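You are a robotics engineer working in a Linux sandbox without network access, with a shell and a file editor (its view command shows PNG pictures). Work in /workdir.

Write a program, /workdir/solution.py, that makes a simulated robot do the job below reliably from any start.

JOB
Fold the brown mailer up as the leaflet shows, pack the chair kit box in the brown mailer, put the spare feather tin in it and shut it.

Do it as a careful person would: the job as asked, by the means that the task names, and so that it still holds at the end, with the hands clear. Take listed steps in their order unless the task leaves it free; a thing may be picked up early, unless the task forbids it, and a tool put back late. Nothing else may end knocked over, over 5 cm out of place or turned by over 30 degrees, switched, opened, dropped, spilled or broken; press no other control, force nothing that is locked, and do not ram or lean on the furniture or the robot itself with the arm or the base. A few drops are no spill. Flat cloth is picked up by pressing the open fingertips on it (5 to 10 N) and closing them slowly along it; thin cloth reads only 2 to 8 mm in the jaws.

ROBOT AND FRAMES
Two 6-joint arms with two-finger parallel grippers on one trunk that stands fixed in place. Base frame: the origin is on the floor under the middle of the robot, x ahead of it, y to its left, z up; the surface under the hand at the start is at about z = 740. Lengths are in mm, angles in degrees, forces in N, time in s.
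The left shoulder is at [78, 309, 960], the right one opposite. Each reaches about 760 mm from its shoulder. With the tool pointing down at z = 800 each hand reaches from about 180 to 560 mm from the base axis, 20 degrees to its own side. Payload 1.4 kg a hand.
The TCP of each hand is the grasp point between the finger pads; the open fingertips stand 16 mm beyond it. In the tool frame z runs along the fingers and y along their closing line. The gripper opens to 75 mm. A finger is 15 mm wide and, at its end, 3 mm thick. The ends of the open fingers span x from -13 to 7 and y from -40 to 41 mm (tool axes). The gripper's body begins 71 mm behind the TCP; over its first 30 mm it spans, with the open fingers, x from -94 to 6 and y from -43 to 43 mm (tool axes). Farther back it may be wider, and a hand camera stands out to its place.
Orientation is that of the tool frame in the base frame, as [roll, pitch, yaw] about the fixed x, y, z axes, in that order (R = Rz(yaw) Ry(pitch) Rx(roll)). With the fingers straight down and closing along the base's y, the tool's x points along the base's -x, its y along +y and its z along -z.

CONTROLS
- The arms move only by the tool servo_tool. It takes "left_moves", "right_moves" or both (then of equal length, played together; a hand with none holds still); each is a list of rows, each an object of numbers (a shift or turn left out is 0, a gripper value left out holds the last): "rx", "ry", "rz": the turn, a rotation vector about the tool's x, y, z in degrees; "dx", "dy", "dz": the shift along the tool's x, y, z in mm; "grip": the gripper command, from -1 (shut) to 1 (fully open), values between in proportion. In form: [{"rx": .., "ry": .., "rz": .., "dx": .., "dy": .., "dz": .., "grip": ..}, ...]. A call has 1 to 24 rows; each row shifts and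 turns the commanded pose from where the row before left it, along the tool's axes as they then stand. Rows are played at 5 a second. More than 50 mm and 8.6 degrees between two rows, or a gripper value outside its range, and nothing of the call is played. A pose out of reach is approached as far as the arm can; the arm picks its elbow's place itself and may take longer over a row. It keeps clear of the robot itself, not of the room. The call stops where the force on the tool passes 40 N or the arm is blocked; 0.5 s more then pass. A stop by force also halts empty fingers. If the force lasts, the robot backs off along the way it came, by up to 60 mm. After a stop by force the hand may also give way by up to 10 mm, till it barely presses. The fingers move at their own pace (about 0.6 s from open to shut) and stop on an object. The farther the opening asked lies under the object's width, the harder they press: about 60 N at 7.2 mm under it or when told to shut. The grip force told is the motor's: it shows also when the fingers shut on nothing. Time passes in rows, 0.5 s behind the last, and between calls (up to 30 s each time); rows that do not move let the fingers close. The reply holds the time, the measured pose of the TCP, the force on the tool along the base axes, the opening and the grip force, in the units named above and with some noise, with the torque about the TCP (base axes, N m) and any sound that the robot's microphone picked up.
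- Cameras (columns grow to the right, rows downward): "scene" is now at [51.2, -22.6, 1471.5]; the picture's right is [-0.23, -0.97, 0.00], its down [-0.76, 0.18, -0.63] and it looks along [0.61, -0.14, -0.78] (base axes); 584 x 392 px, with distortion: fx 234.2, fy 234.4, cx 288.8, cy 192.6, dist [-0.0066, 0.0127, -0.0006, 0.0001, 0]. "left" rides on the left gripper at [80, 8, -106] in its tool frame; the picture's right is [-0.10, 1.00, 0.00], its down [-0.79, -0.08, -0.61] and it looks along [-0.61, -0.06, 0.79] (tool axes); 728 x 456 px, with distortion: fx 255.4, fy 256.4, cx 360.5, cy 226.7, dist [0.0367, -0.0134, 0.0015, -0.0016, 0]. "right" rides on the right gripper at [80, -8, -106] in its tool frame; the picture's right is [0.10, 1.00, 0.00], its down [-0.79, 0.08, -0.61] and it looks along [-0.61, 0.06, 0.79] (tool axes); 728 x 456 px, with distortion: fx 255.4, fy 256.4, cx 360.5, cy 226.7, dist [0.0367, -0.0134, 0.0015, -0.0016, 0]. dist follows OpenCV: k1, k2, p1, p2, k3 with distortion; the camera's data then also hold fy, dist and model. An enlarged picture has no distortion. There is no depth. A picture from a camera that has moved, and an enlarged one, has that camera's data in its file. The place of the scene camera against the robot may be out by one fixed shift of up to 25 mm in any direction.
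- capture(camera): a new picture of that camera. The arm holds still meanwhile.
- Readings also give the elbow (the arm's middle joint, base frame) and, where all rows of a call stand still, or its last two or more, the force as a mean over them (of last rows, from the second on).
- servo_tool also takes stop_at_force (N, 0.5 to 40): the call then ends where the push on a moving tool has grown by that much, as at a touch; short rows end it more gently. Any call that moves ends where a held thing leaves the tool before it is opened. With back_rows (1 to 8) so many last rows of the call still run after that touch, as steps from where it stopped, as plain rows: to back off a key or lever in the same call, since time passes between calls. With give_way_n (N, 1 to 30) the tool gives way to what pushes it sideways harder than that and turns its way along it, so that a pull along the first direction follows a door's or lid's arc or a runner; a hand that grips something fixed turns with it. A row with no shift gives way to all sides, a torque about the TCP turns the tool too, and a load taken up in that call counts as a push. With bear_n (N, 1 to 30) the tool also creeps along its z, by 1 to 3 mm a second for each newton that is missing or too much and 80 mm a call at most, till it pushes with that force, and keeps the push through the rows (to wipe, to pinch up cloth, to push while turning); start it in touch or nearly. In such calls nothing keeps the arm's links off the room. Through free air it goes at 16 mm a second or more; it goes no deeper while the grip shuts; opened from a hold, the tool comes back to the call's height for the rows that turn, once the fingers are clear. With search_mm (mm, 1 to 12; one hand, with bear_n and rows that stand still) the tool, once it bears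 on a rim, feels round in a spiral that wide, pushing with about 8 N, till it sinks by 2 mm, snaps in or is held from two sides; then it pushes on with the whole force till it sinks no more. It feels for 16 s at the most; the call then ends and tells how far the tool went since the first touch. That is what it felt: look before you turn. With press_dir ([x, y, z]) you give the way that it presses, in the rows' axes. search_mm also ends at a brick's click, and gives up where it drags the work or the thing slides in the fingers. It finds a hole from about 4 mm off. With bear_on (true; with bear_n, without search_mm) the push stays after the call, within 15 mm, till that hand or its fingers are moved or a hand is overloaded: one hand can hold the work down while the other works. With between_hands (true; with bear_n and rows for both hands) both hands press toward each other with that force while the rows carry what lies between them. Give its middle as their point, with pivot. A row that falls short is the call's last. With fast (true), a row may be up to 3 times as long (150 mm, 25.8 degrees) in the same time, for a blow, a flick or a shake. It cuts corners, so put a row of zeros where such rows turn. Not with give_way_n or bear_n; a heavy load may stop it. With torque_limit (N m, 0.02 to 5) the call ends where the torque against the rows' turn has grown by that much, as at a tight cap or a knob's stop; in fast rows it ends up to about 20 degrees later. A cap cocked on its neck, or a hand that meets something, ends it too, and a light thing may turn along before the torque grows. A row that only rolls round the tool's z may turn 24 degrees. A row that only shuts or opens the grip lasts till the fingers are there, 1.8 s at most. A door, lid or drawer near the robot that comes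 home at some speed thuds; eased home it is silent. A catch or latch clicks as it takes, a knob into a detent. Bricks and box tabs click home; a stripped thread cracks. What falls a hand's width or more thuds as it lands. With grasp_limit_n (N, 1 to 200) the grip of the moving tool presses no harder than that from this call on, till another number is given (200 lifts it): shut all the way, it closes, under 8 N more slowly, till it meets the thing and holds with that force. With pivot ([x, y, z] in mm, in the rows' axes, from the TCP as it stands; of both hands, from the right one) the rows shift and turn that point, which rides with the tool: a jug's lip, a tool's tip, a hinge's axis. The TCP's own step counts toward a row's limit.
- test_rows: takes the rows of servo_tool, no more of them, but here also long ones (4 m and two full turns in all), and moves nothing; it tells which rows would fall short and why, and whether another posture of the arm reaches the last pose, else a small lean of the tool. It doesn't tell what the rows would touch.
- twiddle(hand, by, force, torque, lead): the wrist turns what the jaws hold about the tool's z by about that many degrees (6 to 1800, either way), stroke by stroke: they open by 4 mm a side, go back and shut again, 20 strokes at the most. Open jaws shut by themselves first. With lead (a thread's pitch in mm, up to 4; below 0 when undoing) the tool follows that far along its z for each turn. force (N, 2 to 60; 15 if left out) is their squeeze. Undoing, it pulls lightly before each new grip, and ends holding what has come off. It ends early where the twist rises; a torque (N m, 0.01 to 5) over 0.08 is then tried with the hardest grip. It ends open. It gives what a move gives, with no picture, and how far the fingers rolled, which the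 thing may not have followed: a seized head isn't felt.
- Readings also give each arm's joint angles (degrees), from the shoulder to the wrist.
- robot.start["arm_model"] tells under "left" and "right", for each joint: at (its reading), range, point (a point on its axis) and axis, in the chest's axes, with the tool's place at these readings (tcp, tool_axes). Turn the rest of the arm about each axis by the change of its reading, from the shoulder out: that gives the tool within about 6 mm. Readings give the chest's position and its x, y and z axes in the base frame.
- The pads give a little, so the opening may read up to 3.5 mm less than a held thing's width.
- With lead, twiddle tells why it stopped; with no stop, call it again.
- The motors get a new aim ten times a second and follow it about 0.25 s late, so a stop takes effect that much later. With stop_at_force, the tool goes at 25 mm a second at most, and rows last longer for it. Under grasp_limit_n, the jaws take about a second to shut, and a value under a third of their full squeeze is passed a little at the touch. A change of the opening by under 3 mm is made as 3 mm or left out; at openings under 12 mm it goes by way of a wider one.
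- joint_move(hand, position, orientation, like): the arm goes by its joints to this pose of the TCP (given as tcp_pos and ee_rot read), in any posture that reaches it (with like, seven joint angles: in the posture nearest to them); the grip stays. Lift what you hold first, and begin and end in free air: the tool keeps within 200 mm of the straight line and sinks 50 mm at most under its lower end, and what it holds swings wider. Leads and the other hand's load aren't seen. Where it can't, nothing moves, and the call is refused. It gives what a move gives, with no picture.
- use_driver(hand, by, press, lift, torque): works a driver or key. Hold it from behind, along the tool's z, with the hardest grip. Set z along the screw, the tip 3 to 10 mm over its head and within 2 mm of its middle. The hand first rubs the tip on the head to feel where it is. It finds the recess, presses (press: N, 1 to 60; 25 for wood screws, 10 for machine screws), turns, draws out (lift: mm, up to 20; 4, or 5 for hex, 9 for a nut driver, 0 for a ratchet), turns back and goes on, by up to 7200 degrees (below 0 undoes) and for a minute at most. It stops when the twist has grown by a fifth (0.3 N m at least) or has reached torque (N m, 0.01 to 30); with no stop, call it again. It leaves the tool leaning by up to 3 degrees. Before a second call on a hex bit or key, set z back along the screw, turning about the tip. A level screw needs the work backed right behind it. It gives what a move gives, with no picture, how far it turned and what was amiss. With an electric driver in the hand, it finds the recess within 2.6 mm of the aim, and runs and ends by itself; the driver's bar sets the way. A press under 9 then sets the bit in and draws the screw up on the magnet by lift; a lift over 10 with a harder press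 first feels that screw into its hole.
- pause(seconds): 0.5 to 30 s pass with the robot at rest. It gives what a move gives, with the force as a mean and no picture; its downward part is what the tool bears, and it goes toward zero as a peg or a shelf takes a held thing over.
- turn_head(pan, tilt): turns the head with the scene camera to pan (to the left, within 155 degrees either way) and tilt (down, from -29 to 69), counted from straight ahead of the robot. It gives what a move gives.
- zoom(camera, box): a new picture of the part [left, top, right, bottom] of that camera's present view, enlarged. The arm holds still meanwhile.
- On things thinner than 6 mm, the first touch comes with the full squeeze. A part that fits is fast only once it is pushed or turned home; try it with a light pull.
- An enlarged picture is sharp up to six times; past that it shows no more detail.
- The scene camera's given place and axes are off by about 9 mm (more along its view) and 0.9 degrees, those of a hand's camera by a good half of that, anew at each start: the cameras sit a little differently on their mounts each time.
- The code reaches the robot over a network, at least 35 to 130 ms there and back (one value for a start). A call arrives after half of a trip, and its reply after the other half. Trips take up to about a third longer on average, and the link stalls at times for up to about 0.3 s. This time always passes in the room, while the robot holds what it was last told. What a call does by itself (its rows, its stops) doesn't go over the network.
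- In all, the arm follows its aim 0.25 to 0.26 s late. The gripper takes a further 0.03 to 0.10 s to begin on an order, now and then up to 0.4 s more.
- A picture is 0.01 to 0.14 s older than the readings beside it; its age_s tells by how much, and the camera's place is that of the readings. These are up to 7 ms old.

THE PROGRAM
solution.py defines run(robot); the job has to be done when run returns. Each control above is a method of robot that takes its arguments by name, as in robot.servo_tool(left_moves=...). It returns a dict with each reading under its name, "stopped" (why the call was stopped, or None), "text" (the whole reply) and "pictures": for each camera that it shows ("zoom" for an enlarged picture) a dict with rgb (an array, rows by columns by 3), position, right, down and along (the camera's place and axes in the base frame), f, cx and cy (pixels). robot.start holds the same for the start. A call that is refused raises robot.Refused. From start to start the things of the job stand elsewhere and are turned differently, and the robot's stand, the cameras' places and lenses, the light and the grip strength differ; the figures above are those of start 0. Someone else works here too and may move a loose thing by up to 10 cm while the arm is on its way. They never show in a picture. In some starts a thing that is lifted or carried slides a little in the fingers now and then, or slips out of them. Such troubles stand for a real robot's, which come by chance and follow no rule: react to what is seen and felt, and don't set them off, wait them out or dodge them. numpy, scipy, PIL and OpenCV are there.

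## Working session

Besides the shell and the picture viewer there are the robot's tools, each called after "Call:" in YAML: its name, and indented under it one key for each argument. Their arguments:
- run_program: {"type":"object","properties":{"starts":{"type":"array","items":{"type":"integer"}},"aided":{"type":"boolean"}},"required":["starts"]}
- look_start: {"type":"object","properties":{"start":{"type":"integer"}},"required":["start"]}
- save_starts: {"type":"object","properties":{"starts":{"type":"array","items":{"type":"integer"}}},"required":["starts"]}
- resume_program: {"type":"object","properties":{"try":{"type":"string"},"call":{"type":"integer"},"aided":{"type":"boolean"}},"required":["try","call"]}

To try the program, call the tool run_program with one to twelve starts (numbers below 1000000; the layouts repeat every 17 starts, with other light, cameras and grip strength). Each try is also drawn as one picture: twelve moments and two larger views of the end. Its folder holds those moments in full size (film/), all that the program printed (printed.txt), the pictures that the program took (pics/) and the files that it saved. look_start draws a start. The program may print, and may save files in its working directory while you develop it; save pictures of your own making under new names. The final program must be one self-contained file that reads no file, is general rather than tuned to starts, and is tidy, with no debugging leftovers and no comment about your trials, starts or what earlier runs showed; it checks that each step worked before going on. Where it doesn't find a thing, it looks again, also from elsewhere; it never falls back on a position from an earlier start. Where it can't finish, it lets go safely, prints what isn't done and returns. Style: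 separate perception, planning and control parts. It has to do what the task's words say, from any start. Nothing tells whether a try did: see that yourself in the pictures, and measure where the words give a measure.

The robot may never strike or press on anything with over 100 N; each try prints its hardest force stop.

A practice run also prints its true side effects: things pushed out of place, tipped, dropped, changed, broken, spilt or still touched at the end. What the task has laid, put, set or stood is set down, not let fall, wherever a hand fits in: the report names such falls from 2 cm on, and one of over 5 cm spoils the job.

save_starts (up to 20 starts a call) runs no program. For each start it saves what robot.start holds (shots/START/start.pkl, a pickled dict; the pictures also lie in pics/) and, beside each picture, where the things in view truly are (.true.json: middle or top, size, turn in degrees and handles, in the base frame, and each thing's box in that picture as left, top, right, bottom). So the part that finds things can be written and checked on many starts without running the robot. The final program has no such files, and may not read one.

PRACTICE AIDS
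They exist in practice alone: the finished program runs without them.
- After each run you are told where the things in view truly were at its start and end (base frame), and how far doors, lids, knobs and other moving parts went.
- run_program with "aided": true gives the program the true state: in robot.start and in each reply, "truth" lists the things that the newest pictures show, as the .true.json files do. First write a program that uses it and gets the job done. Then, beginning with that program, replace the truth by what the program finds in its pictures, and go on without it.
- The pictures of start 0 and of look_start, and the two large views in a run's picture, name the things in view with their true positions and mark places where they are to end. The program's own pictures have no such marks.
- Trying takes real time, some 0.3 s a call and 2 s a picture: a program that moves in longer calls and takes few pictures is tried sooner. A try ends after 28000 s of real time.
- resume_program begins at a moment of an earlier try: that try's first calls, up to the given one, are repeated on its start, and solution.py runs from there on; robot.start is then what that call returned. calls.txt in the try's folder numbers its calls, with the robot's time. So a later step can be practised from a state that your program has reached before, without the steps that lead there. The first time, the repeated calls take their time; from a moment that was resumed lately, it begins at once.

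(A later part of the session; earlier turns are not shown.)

```bash
cd /workdir; ls; wc -l src/*; cat src/a_model.py
```

```text
pics
runs
shots
solution.py
src
start0
work
  374 src/a_model.py
  358 src/b_see.py
  325 src/c_keys.py
  247 src/c_plan.py
 1304 total
"""Folds a die-cut mailer, packs the kit box and the tin in it and shuts it.

The file has five parts: models, perception, planning, control and the job itself.
Lengths are in mm, angles in degrees and forces in N. A pose is a pair (point, rotation matrix).
The mailer's frame lies under the middle of its base: u (x) runs towards the lid, v (y) to the left.
"""
import re
from collections import namedtuple
from itertools import product

import cv2
import numpy as np
from scipy import ndimage
from scipy.optimize import least_squares
from scipy.spatial import ConvexHull, cKDTree
from scipy.spatial.transform import Rotation

# ======================================================================================
# Models: geometry, the arms and the mailer
# ======================================================================================

X, Y, Z = np.eye(3)
TABLE_Z = 740.0
SIDE = {'left': 1, 'right': -1}
OTHER = {'left': 'right', 'right': 'left'}


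class Trouble(Exception):
    """A step could not be done as planned."""


def vec(*a):
    return np.array(a, float)


def sind(a):
    return np.sin(np.radians(a))


def cosd(a):
    return np.cos(np.radians(a))


def norm(v):
    return np.linalg.norm(v, axis=-1)


def wrap(a, period=360):
    return (a + period / 2) % period - period / 2


def rot(axis, deg):
    """Rotation about a unit axis; deg may be an array."""
    K = np.array([[0, -axis[2], axis[1]], [axis[2], 0, -axis[0]], [-axis[1], axis[0], 0]], float)
    a = np.radians(deg)[..., None, None]
    return np.eye(3) + np.sin(a) * K + (1 - np.cos(a)) * (K @ K)


def from_rvec(v):
    return Rotation.from_rotvec(np.radians(v)).as_matrix()


def rvec(R):
    return np.degrees(Rotation.from_matrix(R).as_rotvec())


def turn(R, v):
    return (R @ np.asarray(v)[..., None])[..., 0]


def tr(R):
    return np.swapaxes(R, -1, -2)


def chain(a, b):
    return a[0] + turn(a[1], b[0]), a[1] @ b[1]


def inverse(a):
    return -turn(tr(a[1]), a[0]), tr(a[1])


def apply(pose, points):
    return points @ tr(pose[1]) + pose[0][..., None, :]


def on_table(spot):
    """The pose of a spot (x, y, yaw) on the table, or of an array of them."""
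    spot = np.asarray(spot, float)
    return spot * [1, 1, 0] + TABLE_Z * Z, rot(Z, spot[..., 2])


def between(a, b, t):
    return a[0] + (b[0] - a[0]) * t, a[1] @ from_rvec(rvec(a[1].T @ b[1]) * t)


def steps_needed(a, b, step, degrees):
    return max(1, int(np.ceil(max(norm(b[0] - a[0]) / step, norm(rvec(a[1].T @ b[1])) / degrees))))


def box_gap(points, half):
    """Signed distance from a box about the origin."""
    d = np.abs(points) - half
    return norm(np.maximum(d, 0)) + np.minimum(d.max(-1), 0)


def tool(azimuth, tilt, roll=0):
    """Fingers pointing down and leaning by tilt towards the azimuth; at roll 0 the camera trails."""
    return rot(Z, azimuth) @ rot(Y, 180 - tilt) @ rot(Z, roll)


# ---------------------------------------------------------------- arms

TIP = vec(0.5, 0, 16)
JOINT_RANGE = np.array([[-148, 173], [-88, 118], [26, 168], [-88, 88], [2, 178], [-118, 118]], float)
JOINT_STIFFNESS = vec(85, 70, 75, 18, 19, 20)
FLANGE = vec(44, 0, 166.3)
TOOL_AXES = np.array([[0, 0, 1], [0, 1, 0], [-1, 0, 0]], float)
UPPER_ARM, FOREARM = 264, np.hypot(245, 60)
Posture = namedtuple('Posture', 'p R joints axes')


def shoulder(hand):
    return vec(60, 300 * SIDE[hand], 960)


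def forward(hand, q):
    """The tool's pose and the joints' places and axes; q may be an array of joint vectors."""
    s = SIDE[hand]
    R1 = rot(Z, -s * q[..., 0])
    R2, R3 = R1 @ rot(Y, q[..., 1]), R1 @ rot(Y, q[..., 1] + q[..., 2] - 90)
    R4 = R3 @ rot(Y, q[..., 3])
    R5 = R4 @ rot(Z, s * (q[..., 4] - 90))
    R = R5 @ rot(X, -s * q[..., 5]) @ TOOL_AXES
    p2 = shoulder(hand) + R1 @ [20, 0, 0]
    p3 = p2 + R2 @ [0, 0, UPPER_ARM]
    p4 = p3 + R3 @ [245, 0, 60]
    p5 = p4 + R4 @ [74, 0, 0]
    pitch = R1[..., 1]
    return Posture(p5 + R @ FLANGE, R, np.stack([p2 - R1 @ [20, 0, 0], p2, p3, p4, p5, p5], -2),
                   np.stack([-s * R1[..., 2], pitch, pitch, pitch, s * R4[..., 2], -s * R5[..., 0]], -2))


def solve(hand, pose):
    """Joint angles for a pose; beyond reach the arm is stretched, which JOINT_RANGE rules out."""
    s, (p, R) = SIDE[hand], pose
    w = p - R @ FLANGE - shoulder(hand)
    pan = np.degrees(np.arctan2(w[..., 1], w[..., 0]))
    z = turn(rot(Z, -pan), R[..., 2])
    yaw = np.degrees(np.arcsin(np.clip(z[..., 1], -1, 1)))
    dip = np.degrees(np.arctan2(-z[..., 2], z[..., 0]))
    out, up = np.hypot(w[..., 0], w[..., 1]) - 20 - 74 * cosd(dip), w[..., 2] + 74 * sind(dip)
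    d = np.hypot(out, up)
    inner = np.degrees(np.arccos(np.clip((UPPER_ARM ** 2 + FOREARM ** 2 - d * d) / (2 * UPPER_ARM * FOREARM), -1, 1)))
    lift = np.degrees(np.arccos(np.clip((UPPER_ARM ** 2 + d * d - FOREARM ** 2) / (2 * UPPER_ARM * d), -1, 1)))
    q2 = np.degrees(np.arctan2(out, up)) - lift
    q3 = 180 - inner + np.degrees(np.arctan2(60, 245))
    roll = tr(rot(Z, pan) @ rot(Y, dip) @ rot(Z, yaw)) @ R @ TOOL_AXES.T
    q6 = -s * np.degrees(np.arctan2(roll[..., 2, 1], roll[..., 1, 1]))
    return np.stack([-s * pan, q2, q3, wrap(dip - q2 - q3 + 90), 90 + s * yaw, q6], -1)


def joint_margin(q):
    return np.minimum(q - JOINT_RANGE[:, 0], JOINT_RANGE[:, 1] - q).min(-1)


def levers(posture, point):
    """How a point of the tool moves with each joint, in metres per radian."""
    return np.cross(posture.axes, point[..., None, :] - posture.joints) / 1000


def gravity_torque(posture):
    J, torque = posture.joints, 0
    links = [(1.47, (J[..., 1, :] + J[..., 2, :]) / 2), (0.98, (J[..., 2, :] + J[..., 3, :]) / 2),
             (0.47, (J[..., 3, :] + J[..., 4, :]) / 2), (0.4, J[..., 4, :]), (0.7, posture.p + posture.R @ [-40, 0, -85])]
    for last, (mass, centre) in enumerate(links, 1):
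        torque = torque - 9.81 * mass * levers(posture, centre)[..., 2] * (np.arange(6) <= last)
    return torque


def pressing(hand, q, contact, force):
    """The joint aim at which the soft arm, held at q, pushes with that force at the tool's point."""
    posture = forward(hand, q)
    return q + np.degrees(turn(levers(posture, posture.p + posture.R @ contact), force) / JOINT_STIFFNESS)


class Calibration:
    """Where a hand and its camera truly are at given joint readings."""
    # Joint offsets, sag per N m, play, the camera's mount (shift, turn) and the arm's base (shift, turn).
    USUAL = np.array([[0] * 6, [0, .06, .06, .4, .3, .05], [0] * 6, [0] * 6, [0] * 6], float)
    SPREAD = np.array([[1, 1, 1, 2.5, 2.5, 2.5], [.01, .05, .05, .3, .3, .3], [.01, .15, .15, .3, .3, .3],
                       [4, 4, 4, .5, .5, .5], [25, 25, 25, 1.2, 1.2, 1.2]], float)
    MIDDLE = vec(350, -100, TABLE_Z)

    def __init__(self, hand, values=USUAL):
        self.hand, self.values = hand, values
        R = from_rvec(values[4, 3:])
        self.base = self.MIDDLE - R @ self.MIDDLE + values[4, :3], R

    def posture(self, q):
        g = gravity_torque(forward(self.hand, q))
        raw = forward(self.hand, q + self.values[0] + self.values[1] * g + self.values[2] * np.tanh(g / .05))
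        return Posture(*chain(self.base, raw[:2]), apply(self.base, raw.joints), raw.axes @ self.base[1].T)

    def joints_for(self, pose):
        """The joint readings at which the tool truly is at this pose."""
        goal = solve(self.hand, chain(inverse(self.base), pose))
        q = goal - self.values[0]
        for _ in range(2):
            g = gravity_torque(forward(self.hand, q))
            q = goal - self.values[0] - self.values[1] * g - self.values[2] * np.tanh(g / .05)
        return q

    def camera(self, q, mount):
        """The hand camera's pose, given its nominal pose in the tool frame."""
        return chain(self.posture(q)[:2], (mount[0] + self.values[3, :3], from_rvec(self.values[3, 3:]) @ mount[1]))


def skin(corners, step):
    """Points spread over the convex hull of the corners."""
    corners, points = np.array(corners, float), []
    for a, b, c in corners[ConvexHull(corners).simplices]:
        n = int(max(norm(b - a), norm(c - a), norm(c - b)) / step) + 1
        i, j = np.mgrid[:n + 1, :n + 1]
        points.append(a + np.outer(i[i + j <= n] / n, b - a) + np.outer(j[i + j <= n] / n, c - a))
    points = np.vstack([corners] + points)
    return np.vstack([corners, points[np.unique(np.round(points / step), axis=0, return_index=True)[1]]])


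# Cross sections of a finger: z, the x of its back, its thickness.
FINGER_SECTIONS = [(16, -5, 2.5), (-11, -26, 7), (-32, -46, 15), (-43, -66, 19), (-49, -93, 22), (-65, -93, 25)]
FINGER_CORNERS = np.array([[(x, y, z) for x in (back, 6) for y in (0, thick)] for z, back, thick in FINGER_SECTIONS], float)
BODY_CORNERS = np.array([(x, y, z) for x in (-94, 6) for y in (-43, 43) for z in (-65, -101)], float)
SKINS = {True: (np.vstack([skin(FINGER_CORNERS[i:i + 2].reshape(-1, 3), step) for i, step in enumerate((6, 8, 12, 14, 14))]),
                skin(BODY_CORNERS, 14)),
         False: (FINGER_CORNERS[[0, 1, 2, 4]].reshape(-1, 3), skin(BODY_CORNERS, 45))}
LINK_RADII = np.r_[[9] * 5, 21, [35] * 3, [39] * 3, [36] * 3, [38] * 8]
ARM_BALLS = 17


def link_balls(hand, posture):
    """Centres of the balls that stand for the camera, the wrist and the forearm."""
    def line(a, b, n):
        return np.moveaxis(np.linspace(a, b, n), 0, -2)
    elbow, wrist, hub = (posture.joints[..., i, :] for i in (2, 3, 4))
    pitch, motor, z = posture.axes[..., 3, :], posture.axes[..., 4, :] * SIDE[hand], posture.R[..., 2]
    camera = apply(posture, np.linspace([0, 0, -121], [86, 8 * SIDE[hand], -121], 6))
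    return np.concatenate([camera, line(hub + 35 * motor, hub + 80 * motor, 3), line(wrist - 18 * pitch, wrist + 18 * pitch, 3),
                           line(hub - 10 * z, hub + 60 * z, 3), line(wrist, elbow, 8)], -2)


def arm_shape(hand, posture, width, fine=False):
    """Points and radii that cover the hand and the forearm."""
    finger, body = SKINS[fine]
    finger = finger + Y * width / 2
    points = apply(posture, np.vstack([finger, finger * [1, -1, 1], body]))
    return np.concatenate([points, link_balls(hand, posture)], -2), np.r_[np.zeros(points.shape[-2]), LINK_RADII]


def trunk_gap(hand, q, width):
    """How far a joint aim stays from the zone that the robot keeps free around its own body."""
    points, radii = arm_shape(hand, forward(hand, q), width)
    points, radii = points[..., :-8, :], np.maximum(radii[:-8] - 6, 0)
    plate = box_gap(points - [0, 0, 824], [162, 431, 32])
    column = np.hypot(np.hypot(points[..., 0] - 35, np.abs(points[..., 1]) - 300),
                      np.maximum(np.abs(points[..., 2] - 921) - 71, 0)) - 80
    return (np.minimum(plate, column) - radii).min(-1) - 4


# ---------------------------------------------------------------- the mailer

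CARD = 3.0
WALL = 65.0
Panel = namedtuple('Panel', 'outline parent hinge axis')


def mirrored(half):
    return half + [(u, -v) for u, v in half[::-1]]


def cut_panels():
    """The panels of the flat blank. Those of the two sides are named (part, +1) and (part, -1)."""
    def strip(u, v0, v1):
        return [(-u, v0), (u, v0), (u, v1), (-u, v1)]
    panels = {
        'base': Panel(strip(51.5, -103.3, 103.3), None, None, None),
        'front': Panel(mirrored([(-116.4, 100), (-51.5, 100)]), 'base', vec(-51.5, 0, 1.5), Y),
        'back': Panel(mirrored([(51.5, 100), (116.5, 100)]), 'base', vec(51.5, 0, 1.5), -Y),
        'lid': Panel(mirrored([(116.5, 92.3), (216.3, 92.3)]), 'back', vec(116.5, 0, 1.5), -Y),
        'tuck': Panel(mirrored([(216.3, 87.2), (251.8, 87.2), (260.8, 85.4), (268.5, 80.4), (273.5, 72.8), (275.3, 63.9)]),
                      'lid', vec(216.3, 0, 1.5), -Y)}
    ear = [(54.9, 100), (114.5, 100), (113, 121.7), (98.3, 146.8), (59.1, 146.8), (54.9, 141)]
    inner = [(-48.5, 175.2), (48.5, 175.2), (45.7, 237.2), (10, 237.2), (8.2, 240.5), (-8.2, 240.5), (-10, 237.2), (-45.7, 237.2)]
    wing = [(120.4, 92.3), (120.4, 100), (124.7, 110.6), (130.4, 119.5), (137.6, 128.1), (147.8, 137.4), (161.7, 147.7),
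            (190.1, 147.7), (209.4, 92.3)]
    for s in (1, -1):
        for name, outline, parent, hinge in (
                ('front ear', [(-u, v) for u, v in ear], 'front', 100), ('back ear', ear, 'back', 100),
                ('outer', strip(52.8, 103.3, 168.4), 'base', 103.3), ('top', strip(48.5, 168.4, 175.2), ('outer', s), 168.4),
                ('inner', inner, ('top', s), 175.2), ('wing', wing, 'lid', 92.3)):
            panels[name, s] = Panel([(u, s * v) for u, v in outline], parent, vec(0, s * hinge, 1.5), s * X)
    return panels


def outline_distances(outline):
    """Distance from a panel's outline on a 1 mm grid over the blank, zero inside."""
    outside = np.ones((600, 520), np.uint8)
    cv2.fillPoly(outside, [np.round((np.array(outline) + [180, 300]) * 16).astype(np.int32)], 0, shift=4)
    return ndimage.distance_transform_edt(outside).astype(np.float32)


PANELS = cut_panels()
PANEL_DISTANCE = np.array([outline_distances(panel.outline) for panel in PANELS.values()])
HALF_OUTLINE = [(-105.7, 0), (-107.1, 5.4), (-111, 9.4), (-116.4, 10.9), (-116.4, 100), (-114.5, 100), (-113, 121.7),
                (-98.3, 146.8), (-59.1, 146.8), (-52.8, 146.8), (-52.8, 168.4), (-48.5, 168.4), (-45.7, 237.2), (-10, 237.2),
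                (-8.2, 240.5), (8.2, 240.5), (10, 237.2), (45.7, 237.2), (48.5, 168.4), (52.8, 168.4), (52.8, 146.8),
                (59.1, 146.8), (98.3, 146.8), (113, 121.7), (114.5, 100)] \
    + PANELS['wing', 1].outline[1:] + [(216.3, 92.3)] + PANELS['tuck'].outline[:6]
BLANK_OUTLINE = np.array(mirrored(HALF_OUTLINE)[:-1])
KIT_SIZE, TIN_SIZE = vec(105, 46, 22), vec(45, 45, 19)


def locked_side(s):
    """The hinge angles of a finished side wall."""
    return {('front ear', s): 90, ('back ear', s): 90, ('outer', s): 90, ('top', s): 82, ('inner', s): 97}


def panel_poses(angles):
    """Where each panel is in the mailer's frame, given the hinge angles (0 if not given)."""
    poses = {'base': (np.zeros(3), np.eye(3))}
    for name, panel in PANELS.items():
        if panel.parent:
            R = rot(panel.axis, angles.get(name, 0))
            poses[name] = chain(poses[panel.parent], (panel.hinge - R @ panel.hinge, R))
    return poses


def on_panel(angles, name, u, v, depth=1.5):
    """A point of the blank when folded (depth 0 is the outer face), and the way its inner face looks."""
    p, R = panel_poses(angles)[name]
    return p + R @ [u, v, depth], R[:, 2]


def stacked(poses):
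    return np.array([p for p, R in poses.values()]), np.array([R for p, R in poses.values()])


def beside_outline(local):
    """For points given in each panel's own frame: how far they lie outside its outline."""
    rows = np.clip(local[..., 1] + 300.5, 0, 599).astype(int)
    columns = np.clip(local[..., 0] + 180.5, 0, 519).astype(int)
    return PANEL_DISTANCE[np.arange(len(PANELS))[:, None], rows, columns]


def card_gap(stack, points):
    """Distance of points in the mailer's frame from the nearest card."""
    local = (points - stack[0][:, None]) @ stack[1]
    return np.hypot(beside_outline(local), local[..., 2] - CARD / 2).min(0) - CARD / 2


def edge_samples(outline, step, shortest=0):
    """Points along an outline, and the outward normals there."""
    outline = np.array(outline, float)
    ahead = np.roll(outline, -1, 0)
    sense = np.sign(np.sum(outline[:, 0] * ahead[:, 1] - outline[:, 1] * ahead[:, 0]))
    points, normals = [], []
    for a, b in zip(outline, ahead):
        length = norm(b - a)
        if length > shortest:
            n = max(1, int(length / step))
            points += [[*(a + (b - a) * (k + 0.5) / n), 0] for k in range(n)]
            normals += [vec(b[1] - a[1], a[0] - b[0], 0) * sense / length] * n
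    return np.array(points), np.array(normals)
```

```bash
cd /workdir; cat src/b_see.py
```

```text
# ======================================================================================
# Perception
# ======================================================================================

def camera_pose(picture):
    return np.array(picture['position'], float), Rotation.from_matrix(
        np.array([picture['right'], picture['down'], picture['along']], float).T).as_matrix()


class View:
    """A picture together with the pose of its camera in the world."""

    def __init__(self, picture, pose):
        self.picture, self.pose = picture, pose
        self.rgb = np.asarray(picture['rgb'], np.float32)[..., :3] + 4

    def project(self, points, pose=None):
        """Pixels of world points; those that the lens cannot show land far outside the picture."""
        p, R = pose or self.pose
        lens, local = self.picture, (points - p) @ R
        depth = np.maximum(local[..., 2], 1e-3)
        x, y = local[..., 0] / depth, local[..., 1] / depth
        k1, k2, p1, p2, k3 = lens.get('dist', [0] * 5)
        r2 = np.minimum(x * x + y * y, 3.3)
        scale = 1 + k1 * r2 + k2 * r2 ** 2 + k3 * r2 ** 3
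        column = lens['cx'] + lens['f'] * (x * scale + 2 * p1 * x * y + p2 * (r2 + 2 * x * x))
        row = lens['cy'] + lens.get('fy', lens['f']) * (y * scale + 2 * p2 * x * y + p1 * (r2 + 2 * y * y))
        return np.clip(np.stack([column, row], -1), -5000, 5000)

    def shows(self, pixels, border=0):
        return ((pixels >= border) & (pixels <= np.array(self.rgb.shape[1::-1]) - 1 - border)).all(-1)

    def read(self, layer, points):
        return sample(layer, self.project(points))

    def balance(self, table_points):
        """Takes the table's colour for neutral grey and derives the layers that the searches use."""
        colours = self.read(self.rgb, table_points).reshape(-1, 3)
        colours = colours[np.isfinite(colours[:, 0]) & (colours.mean(1) > 45)]
        if len(colours) < 20:
            raise Trouble('the picture shows too little of the table')
        warmth = np.log(colours[:, 0] / colours[:, 2])
        colours = colours[warmth < np.percentile(warmth, 15) + 0.12]
        rgb = self.rgb / np.median(colours[colours.mean(1) >= np.percentile(colours.mean(1), 40)], 0)
        soft = np.log(cv2.GaussianBlur(rgb, (0, 0), 0.7))
        self.light, self.redness = rgb.mean(2), rgb[..., 0] - rgb[..., 2]
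        self.brown, self.green = (soft[..., 0] - soft[..., 2]) / 0.6, soft[..., 1] - soft[..., 0]
        return self


def sample(layer, pixels):
    """Bilinear lookup that gives NaN outside the picture."""
    flat = np.asarray(pixels, np.float32).reshape(-1, 2)
    padded = np.vstack([flat, np.zeros((-len(flat) % 256, 2), np.float32)]).reshape(-1, 256, 2)
    values = cv2.remap(layer, padded, None, cv2.INTER_LINEAR, borderValue=(np.nan,) * 4)
    return values.reshape((-1,) + layer.shape[2:])[:len(flat)].reshape(pixels.shape[:-1] + layer.shape[2:])


def grid(xs, ys, z):
    return np.stack(np.broadcast_arrays(np.asarray(xs, float)[:, None], np.asarray(ys, float)[None], z), -1)


TABLE_MIDDLE = grid(np.arange(290, 620, 12), np.arange(-500, 400, 12), TABLE_Z)


def best_match(plan, xs, ys, pattern, yaws):
    """The spot (x, y, yaw) at which a pattern of (u, v) fits a plan view best, and its share of a full fit."""
    cell, best = xs[1] - xs[0], (None, -np.inf)
    weights, reach = pattern
    n = int(reach / cell)
    offsets = grid(np.arange(-n, n + 1) * cell, np.arange(-n, n + 1) * cell, 0)
    plan = np.pad(np.nan_to_num(plan).astype(np.float32), n)
    for yaw in yaws:
        template = weights(offsets @ rot(Z, yaw)).astype(np.float32)
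        fit = cv2.matchTemplate(plan, template, cv2.TM_CCORR) / np.abs(template).sum()
        i, j = np.unravel_index(fit.argmax(), fit.shape)
        if fit[i, j] > best[1]:
            best = vec(xs[i], ys[j], yaw), fit[i, j]
    return best


# ---------------------------------------------------------------- the flat blank

def blank_pattern():
    outside = outline_distances(BLANK_OUTLINE)
    inside = ndimage.distance_transform_edt(outside == 0)
    bands = ((inside > 0) & (inside < 26)) * 1.0 - ((outside > 0) & (outside < 22))
    return (lambda p: ndimage.map_coordinates(bands, [p[..., 1] + 300, p[..., 0] + 180], order=1)), 310


BLANK_PATTERN = blank_pattern()
BLANK_EDGE = edge_samples(BLANK_OUTLINE, 5, 9)


def spot_blank(view, near=None):
    """A rough spot of the flat blank: anywhere on the table, or near where it is expected."""
    xs, ys, yaws = np.arange(60, 860, 4.), np.arange(-760, 560, 4.), np.arange(-180, 180, 3)
    if near is not None:
        xs, ys = near[0] + np.arange(-400, 400, 4.), near[1] + np.arange(-400, 400, 4.)
        yaws = near[2] + np.arange(-12, 13, 2)
    points = grid(xs, ys, TABLE_Z + CARD)
    plan = (np.clip(view.read(view.brown, points), 0, 1) * 2 - 1) * (view.read(view.light, points) > 0.35)
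    return best_match(plan, xs, ys, BLANK_PATTERN, yaws)


def card_edges(view, pixels, across, reach):
    """Searches across an expected outline for the step from card to table, to a fraction of a pixel."""
    offsets, k = np.arange(-reach - 4, reach + 4.01, 0.5), 6
    lines = pixels[:, None] + across[:, None] * offsets[:, None]
    red, light = sample(view.redness, lines), sample(view.light, lines)
    share = red / (light + 0.05)
    plausible = (share[:, :-2 * k] > 0.25) & (np.abs(share[:, 2 * k:]) < 0.18) & (light[:, 2 * k:] > 0.5 * light[:, :-2 * k])
    step = np.nan_to_num(plausible * (red[:, k - 2:-k - 2] - red[:, k + 2:2 - k]) / (light[:, :-2 * k] + 0.05))
    line, at = np.arange(len(pixels)), np.argmax(step * (1 - 0.5 * np.abs(offsets[k:-k]) / (reach + 1)), 1)
    profile = red[line[:, None], at[:, None] + np.arange(2 * k + 1)]
    covered = np.clip((profile - profile[:, -1:]) / (profile[:, :1] - profile[:, -1:] + 1e-6), 0, 1).sum(1)
    found = offsets[at] + 0.5 * (covered - 0.5)
    return (step[line, at] > 0.08) & np.isfinite(found), np.nan_to_num(found)


def nudged(pose, change):
    return pose[0] + change[:3], from_rvec(change[3:]) @ pose[1]


def camera_from_blank(view, spot):
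    """The camera's pose given the blank's spot, and the weights of its six values (mm and degrees)."""
    points, normals = apply(on_table(spot), BLANK_EDGE[0] + CARD * Z), BLANK_EDGE[1] @ rot(Z, spot[2]).T
    pose = view.pose
    for reach in (18, 10, 6, 4, 3):
        pixels = view.project(points, pose)
        along = view.project(points + np.cross(Z, normals), pose) - pixels
        across = np.c_[-along[:, 1], along[:, 0]] / (norm(along)[:, None] + 1e-9)
        good, found = card_edges(view, pixels, across, reach)
        if good.sum() < 50:
            raise Trouble('too little of the blank is in view')
        seen = pixels + across * found[:, None]

        def misfit(change):
            return np.r_[((view.project(points[good], nudged(pose, change)) - seen[good]) * across[good]).sum(1),
                         change * 0.005 * reach]
        fit = least_squares(misfit, np.zeros(6), loss='cauchy', f_scale=max(0.5, reach / 6))
        pose = nudged(pose, fit.x)
    if np.median(np.abs(fit.fun)) > 0.5:
        raise Trouble('the outline does not fit the picture')
    covariance = np.linalg.inv(fit.jac.T @ fit.jac) * 0.8 ** 2 + np.diag([0.35] * 3 + [0.1] * 3) ** 2
    return pose, np.linalg.cholesky(np.linalg.inv(covariance)).T


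Sighting = namedtuple('Sighting', 'q mount pose weights')


def fit_calibration(hand, sightings):
    """The calibration that explains where the hand's camera was seen to be, and the misfit of each sighting."""
    q, mount = np.array([s.q for s in sightings]), sightings[0].mount
    p, R = (np.array([s.pose[i] for s in sightings]) for i in (0, 1))
    weights = np.array([s.weights for s in sightings])

    def model(x):
        return Calibration(hand, Calibration.USUAL + x.reshape(5, 6) * Calibration.SPREAD)

    def misfit(x):
        seen = model(x).camera(q, mount)
        return np.r_[turn(weights, np.c_[seen[0] - p, rvec(seen[1] @ tr(R))]).ravel(), x]
    fit = least_squares(misfit, least_squares(misfit, np.zeros(30)).x, loss='soft_l1', f_scale=2)
    return model(fit.x), np.sqrt(np.mean(fit.fun[:-30].reshape(-1, 6) ** 2, 1))


# ---------------------------------------------------------------- the leaflet, the table and the goods

TABLE_SIZE = vec(540, 1100)
LEAFLET_UP = vec(sind(30), 0, cosd(30))


def leaflet_pattern():
    """Points on and around the leaflet, from the middle of its foot, and whether they are light or dark."""
    def printed(ups, lefts):
        return [up * LEAFLET_UP + left * Y for up in ups for left in lefts]
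    light = printed([7, 95, 181, 266], np.arange(-200, 201, 25)) + printed(np.arange(20, 290, 20), [-204, -65, 68, 202]) \
        + printed([285], np.arange(-200, -40, 20))
    dark = printed([45, 60, 130, 150, 218, 236], [-148, -134, -120, -14, 0, 14, 120, 134, 148]) \
        + printed([24, 70], np.arange(-190, -75, 14)) + printed([32, 46, 60], [-192, -78]) \
        + [vec(-8, left, 0) for left in np.arange(-200, 201, 20)]
    return np.array(light + dark), np.r_[np.full(len(light), 1 / len(light)), np.full(len(dark), -1 / len(dark))]


def spot_leaflet(view):
    points, weights = leaflet_pattern()
    layer, best = np.log(cv2.GaussianBlur(view.light, (0, 0), 0.8)), vec(520, 250, 0)
    for reach, step in (((200, 230, 16), (8, 8, 4)), ((10, 10, 4), (2, 2, 1))):
        spots = best + np.stack(np.meshgrid(*(np.arange(-r, r + 1, s) for r, s in zip(reach, step))), -1).reshape(-1, 3)
        values = view.read(layer, apply(on_table(spots), points))
        fit = np.nan_to_num((values @ weights) / (values.std(1) + 0.05))
        best = spots[fit.argmax()]
    return best, fit.max()


def spot_table(view, blank, leaflet):
    """The table top's corner that is nearest and farthest to the right; the table stands square to the robot."""
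    xs, ys = np.arange(0, 1000, 5.), np.arange(-1000, 800, 5.)
    points = grid(xs, ys, TABLE_Z)
    grey = np.nan_to_num(np.sign(np.minimum(0.2 - np.abs(view.read(view.brown, points)), view.read(view.light, points) - 0.4)))
    behind = apply(inverse(on_table(leaflet)), points)
    grey[(behind[..., 0] > 0) & (behind[..., 1] > -230) | (points[..., 0] < 210)] = 0
    grey[card_gap(stacked(panel_poses({})), apply(inverse(on_table(blank)), points.reshape(-1, 3))).reshape(grey.shape) < 10] = 0
    fit = cv2.matchTemplate(grey.astype(np.float32), np.ones((TABLE_SIZE // 5).astype(int), np.float32), cv2.TM_CCORR)
    i, j = np.unravel_index(fit.argmax(), fit.shape)
    return vec(xs[i], ys[j])


def banded(distance, inner, outer, soft):
    """Positive just inside a shape and negative just outside it, with a mean of zero."""
    inside = np.clip(-distance / soft, 0, 1) * (distance > -inner)
    outside = np.clip(distance / soft, 0, 1) * np.clip((outer - distance) / soft, 0, 1)
    return inside / inside.sum() - outside / outside.sum()


GOODS = {'kit': (KIT_SIZE, (lambda p: banded(box_gap(p[..., :2], KIT_SIZE[:2] / 2 - 3.5), 9, 6, 1), 68)),
         'tin': (TIN_SIZE, (lambda p: banded(norm(p[..., :2]) - 22, 9, 9, 1), 34))}


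def spot_good(view, name, xs, ys, floor=0.0, ignore=None):
    """The spot of the kit box (a cream label in a green frame) or the tin (a cream lid), and how well it fits."""
    size, pattern = GOODS[name]
    layer = np.log(np.maximum(view.light, 0.45)) - 0.6 * np.clip(view.brown * 3 - 1.3, 0, 1)
    if name == 'kit':
        layer = layer - np.clip(view.green / 0.25, 0, 1)
    yaws = np.arange(-90, 90, 5) if name == 'kit' else [0]
    for _ in range(2):
        points = grid(xs, ys, TABLE_Z + floor + size[2])
        plan = np.nan_to_num(view.read(layer, points))
        if ignore:
            plan[ignore(points)] = 0
        spot, fit = best_match(plan, xs, ys, pattern, yaws)
        xs, ys = (c + np.arange(-75, 76.) for c in spot[:2])
        yaws = spot[2] + (np.arange(-4, 5) if name == 'kit' else np.zeros(1))
    return spot, fit


# ---------------------------------------------------------------- the mailer while it is folded

def card_samples():
    """Points on the rim of both faces of every panel: panel, place, outward normal and the crease they lie on."""
    names, rows = list(PANELS), []
    for index, (name, panel) in enumerate(PANELS.items()):
        for point, normal in zip(*edge_samples(panel.outline, 8, 5)):
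            crease = -1
            for other, part in PANELS.items():
                if part.parent and name in (other, part.parent) and abs((point - part.hinge) @ np.cross(part.axis, Z)) < 0.2:
                    crease = names.index(other)
            rows += [(index, point + depth * Z, normal, crease) for depth in (0, CARD)]
    return [np.array(column) for column in zip(*rows)]


CARD_SAMPLES = card_samples()
DIRECTIONS = 12


class Evidence:
    """What one picture says for or against a guess at the mailer's place and hinge angles."""

    def __init__(self, view, arms):
        self.view = view
        height, width = view.light.shape
        clear = np.ones((height, width), np.float32)
        for points, radii in arms:
            depths = (points - view.pose[0]) @ view.pose[1][:, 2]
            for pixel, depth, radius in zip(view.project(points), depths, radii):
                if depth > 45:
                    cv2.circle(clear, (int(pixel[0]), int(pixel[1])), int((radius + 9) * view.picture['f'] / depth), 0, -1)
        self.clear = clear
        self.table = np.clip(1.5 - 3 * view.brown, 0, 1) * np.clip(view.light * 5 - 1.5, 0, 1)
        self.card = np.clip(3 * view.brown - 1, 0, 1)
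        layers = cv2.GaussianBlur(np.dstack([np.log(view.light), 0.3 * view.brown]), (0, 0), 0.8)
        dy, dx = np.gradient(layers, axis=(0, 1))
        pixels, ridges = np.float32(np.mgrid[:height, :width][::-1].transpose(1, 2, 0)), []
        for angle in np.arange(DIRECTIONS) * 180 / DIRECTIONS:
            c, s = np.float32(cosd(angle)), np.float32(sind(angle))
            across, along = norm(dx * c + dy * s), norm(dy * c - dx * s)
            beside = [cv2.remap(across, pixels + np.float32([k * c, k * s]), None, cv2.INTER_LINEAR) for k in (-1, 1)]
            ridges.append((across >= np.maximum(*beside)) * (along < 0.5 * across) * across ** 2 / (across ** 2 + 0.025 ** 2))
        self.ridges = {blur: np.array([np.minimum(cv2.GaussianBlur(r, (0, 0), blur) * 2.5 * blur, 1) for r in ridges])
                       for blur in (2.5, 1.1)}

    def rim(self, spot, angles):
        """The rim samples in the mailer's frame for a batch of guesses, and how each should look."""
        panel, local, outward, crease = CARD_SAMPLES
        count = max([np.size(a) for a in angles.values()] + [1])
        poses = panel_poses({name: np.broadcast_to(angles.get(name, 0), count) for name in PANELS})
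        p = np.stack([np.broadcast_to(pose[0], (count, 3)) for pose in poses.values()], 1).astype(np.float32)
        R = np.stack([np.broadcast_to(pose[1], (count, 3, 3)) for pose in poses.values()], 1).astype(np.float32)
        eye = apply(inverse(on_table(spot)), self.view.pose[0][None])[0].astype(np.float32)
        points, out = p[:, panel] + turn(R[:, panel], np.float32(local)), turn(R[:, panel], np.float32(outward))
        face = R[..., 2][:, panel] * np.float32(np.sign(local[:, 2:] - CARD / 2))
        face_seen, cut_seen = ((eye - points) * face).sum(-1) > 0, ((eye - points) * out).sum(-1) > 0
        bend = np.stack([np.broadcast_to(np.abs(angles.get(name, 0)), count) for name in PANELS], 1)[:, crease]
        weight = (face_seen | cut_seen) * np.where(crease < 0, 1, np.clip(bend / 40 - 0.4, 0, 1))
        own_eye = turn(tr(R), eye - p)[:, :, None]
        ray = (points[:, None] - p[:, :, None]) @ R - own_eye
        t = (CARD / 2 - own_eye[..., 2]) / (ray[..., 2] + 1e-6)
        miss = beside_outline(own_eye[..., :2] + t[..., None] * ray[..., :2])
        other = np.arange(len(PANELS))[:, None] != panel
        weight = weight * ~(other & (miss < 0.5) & (t > 0) & (t < 1)).any(1)
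        backed = (other & (miss < 3.5) & (t > 0)).any(1) | (crease >= 0) & face_seen
        rim = face_seen != cut_seen
        return points, np.cross(face, out), np.where(face_seen[..., None], out, face), weight, rim, backed

    def support(self, place, samples, blur):
        """How well the picture bears out these samples with the mailer at that pose."""
        points, tangent, away, weight, rim, backed = samples
        pixels, along, outward = (self.view.project(apply(place, points + d)) for d in (0, tangent, away))
        along = along - pixels
        length = norm(along) + 1e-6
        across = np.stack([-along[..., 1], along[..., 0]], -1) / length[..., None]
        across = across * np.sign(((outward - pixels) * across).sum(-1))[..., None]
        direction = np.round(np.arctan2(across[..., 1], across[..., 0]) * DIRECTIONS / np.pi).astype(int) % DIRECTIONS
        ridges, height = self.ridges[blur], len(self.clear)
        edge = sample(ridges.reshape(-1, ridges.shape[2]), pixels + direction[..., None] * [0, height])
        inside, outside = (pixels + k * (blur + 1.4) * across for k in (-1, 1))
        table_out = sample(self.table, outside)
        score = np.where(rim, 1, 0.4) * (edge - 0.3) - sample(self.table, inside) \
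            + np.where(rim & ~backed, table_out * sample(self.card, inside) - 0.6 * sample(self.card, outside), -0.5 * table_out * ~rim)
        return np.nansum(score * weight * sample(self.clear, pixels) * np.minimum(length / np.median(length), 1), -1)


def track_mailer(evidence, spot, angles, loose, slack):
    """Refines the mailer's spot (within slack: mm, degrees) and the loose hinges (name: degrees either way)."""
    first_spot, first, angles = spot, dict(angles), dict(angles)

    def slide(reach, step, blur):
        changes = np.stack(np.meshgrid(*(np.arange(-np.ceil(r / s), np.ceil(r / s) + 1) * s for r, s in zip(reach, step))), -1)
        spots, score = spot + changes.reshape(-1, 3), 0
        for picture in evidence:
            samples = picture.rim(spot, angles)
            keep = np.flatnonzero(samples[3][0] > 0)[::1 + len(spots) // 700]
            samples = [a[0, keep] for a in samples]
            score = score + np.concatenate([picture.support(on_table(part), samples, blur)
                                            for part in np.array_split(spots, 1 + len(spots) // 500)])
        return spots[np.argmax(score - (((spots - first_spot) / [slack[0], slack[0], slack[1]]) ** 2).sum(1))]

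    def swing(mix, offsets, blur):
        guesses = {name: angles.get(name, 0) + mix.get(name, 0) * offsets for name in PANELS}
        score = sum(picture.support(on_table(spot), picture.rim(spot, guesses), blur) for picture in evidence)
        best = np.argmax(score - sum(((guesses[name] - first.get(name, 0)) / loose[name]) ** 2 for name in mix))
        angles.update({name: guesses[name][best] for name in mix})

    mixes = [{name: 1} for name in PANELS if name in loose]
    mixes += [{parent: 1, child: -1} for parent, child in (('back', 'lid'), ('lid', 'tuck')) if parent in loose and child in loose]
    coarse = max(3, slack[0] / 8)
    spot = slide((slack[0], slack[0], slack[1]), (coarse, coarse, coarse / 2), 2.5)
    for blur, share in ((2.5, 1), (2.5, 0.5), (1.1, 0), (1.1, 0)):
        for mix in mixes:
            name = next(iter(mix))
            step = {'back': 0.4, 'lid': 0.5}.get(name, 1) * blur * len(mix)
            n = max(4, int(loose[name] * share / step))
            swing(mix, np.arange(-n, n + 1) * step, blur)
        spot = slide(vec(2, 2, 1) * (blur - 0.3), vec(1, 1, 0.4) * (blur - 0.3), blur)
    return spot, angles, sum(picture.support(on_table(spot), picture.rim(spot, angles), 1.1)[0] for picture in evidence)
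```

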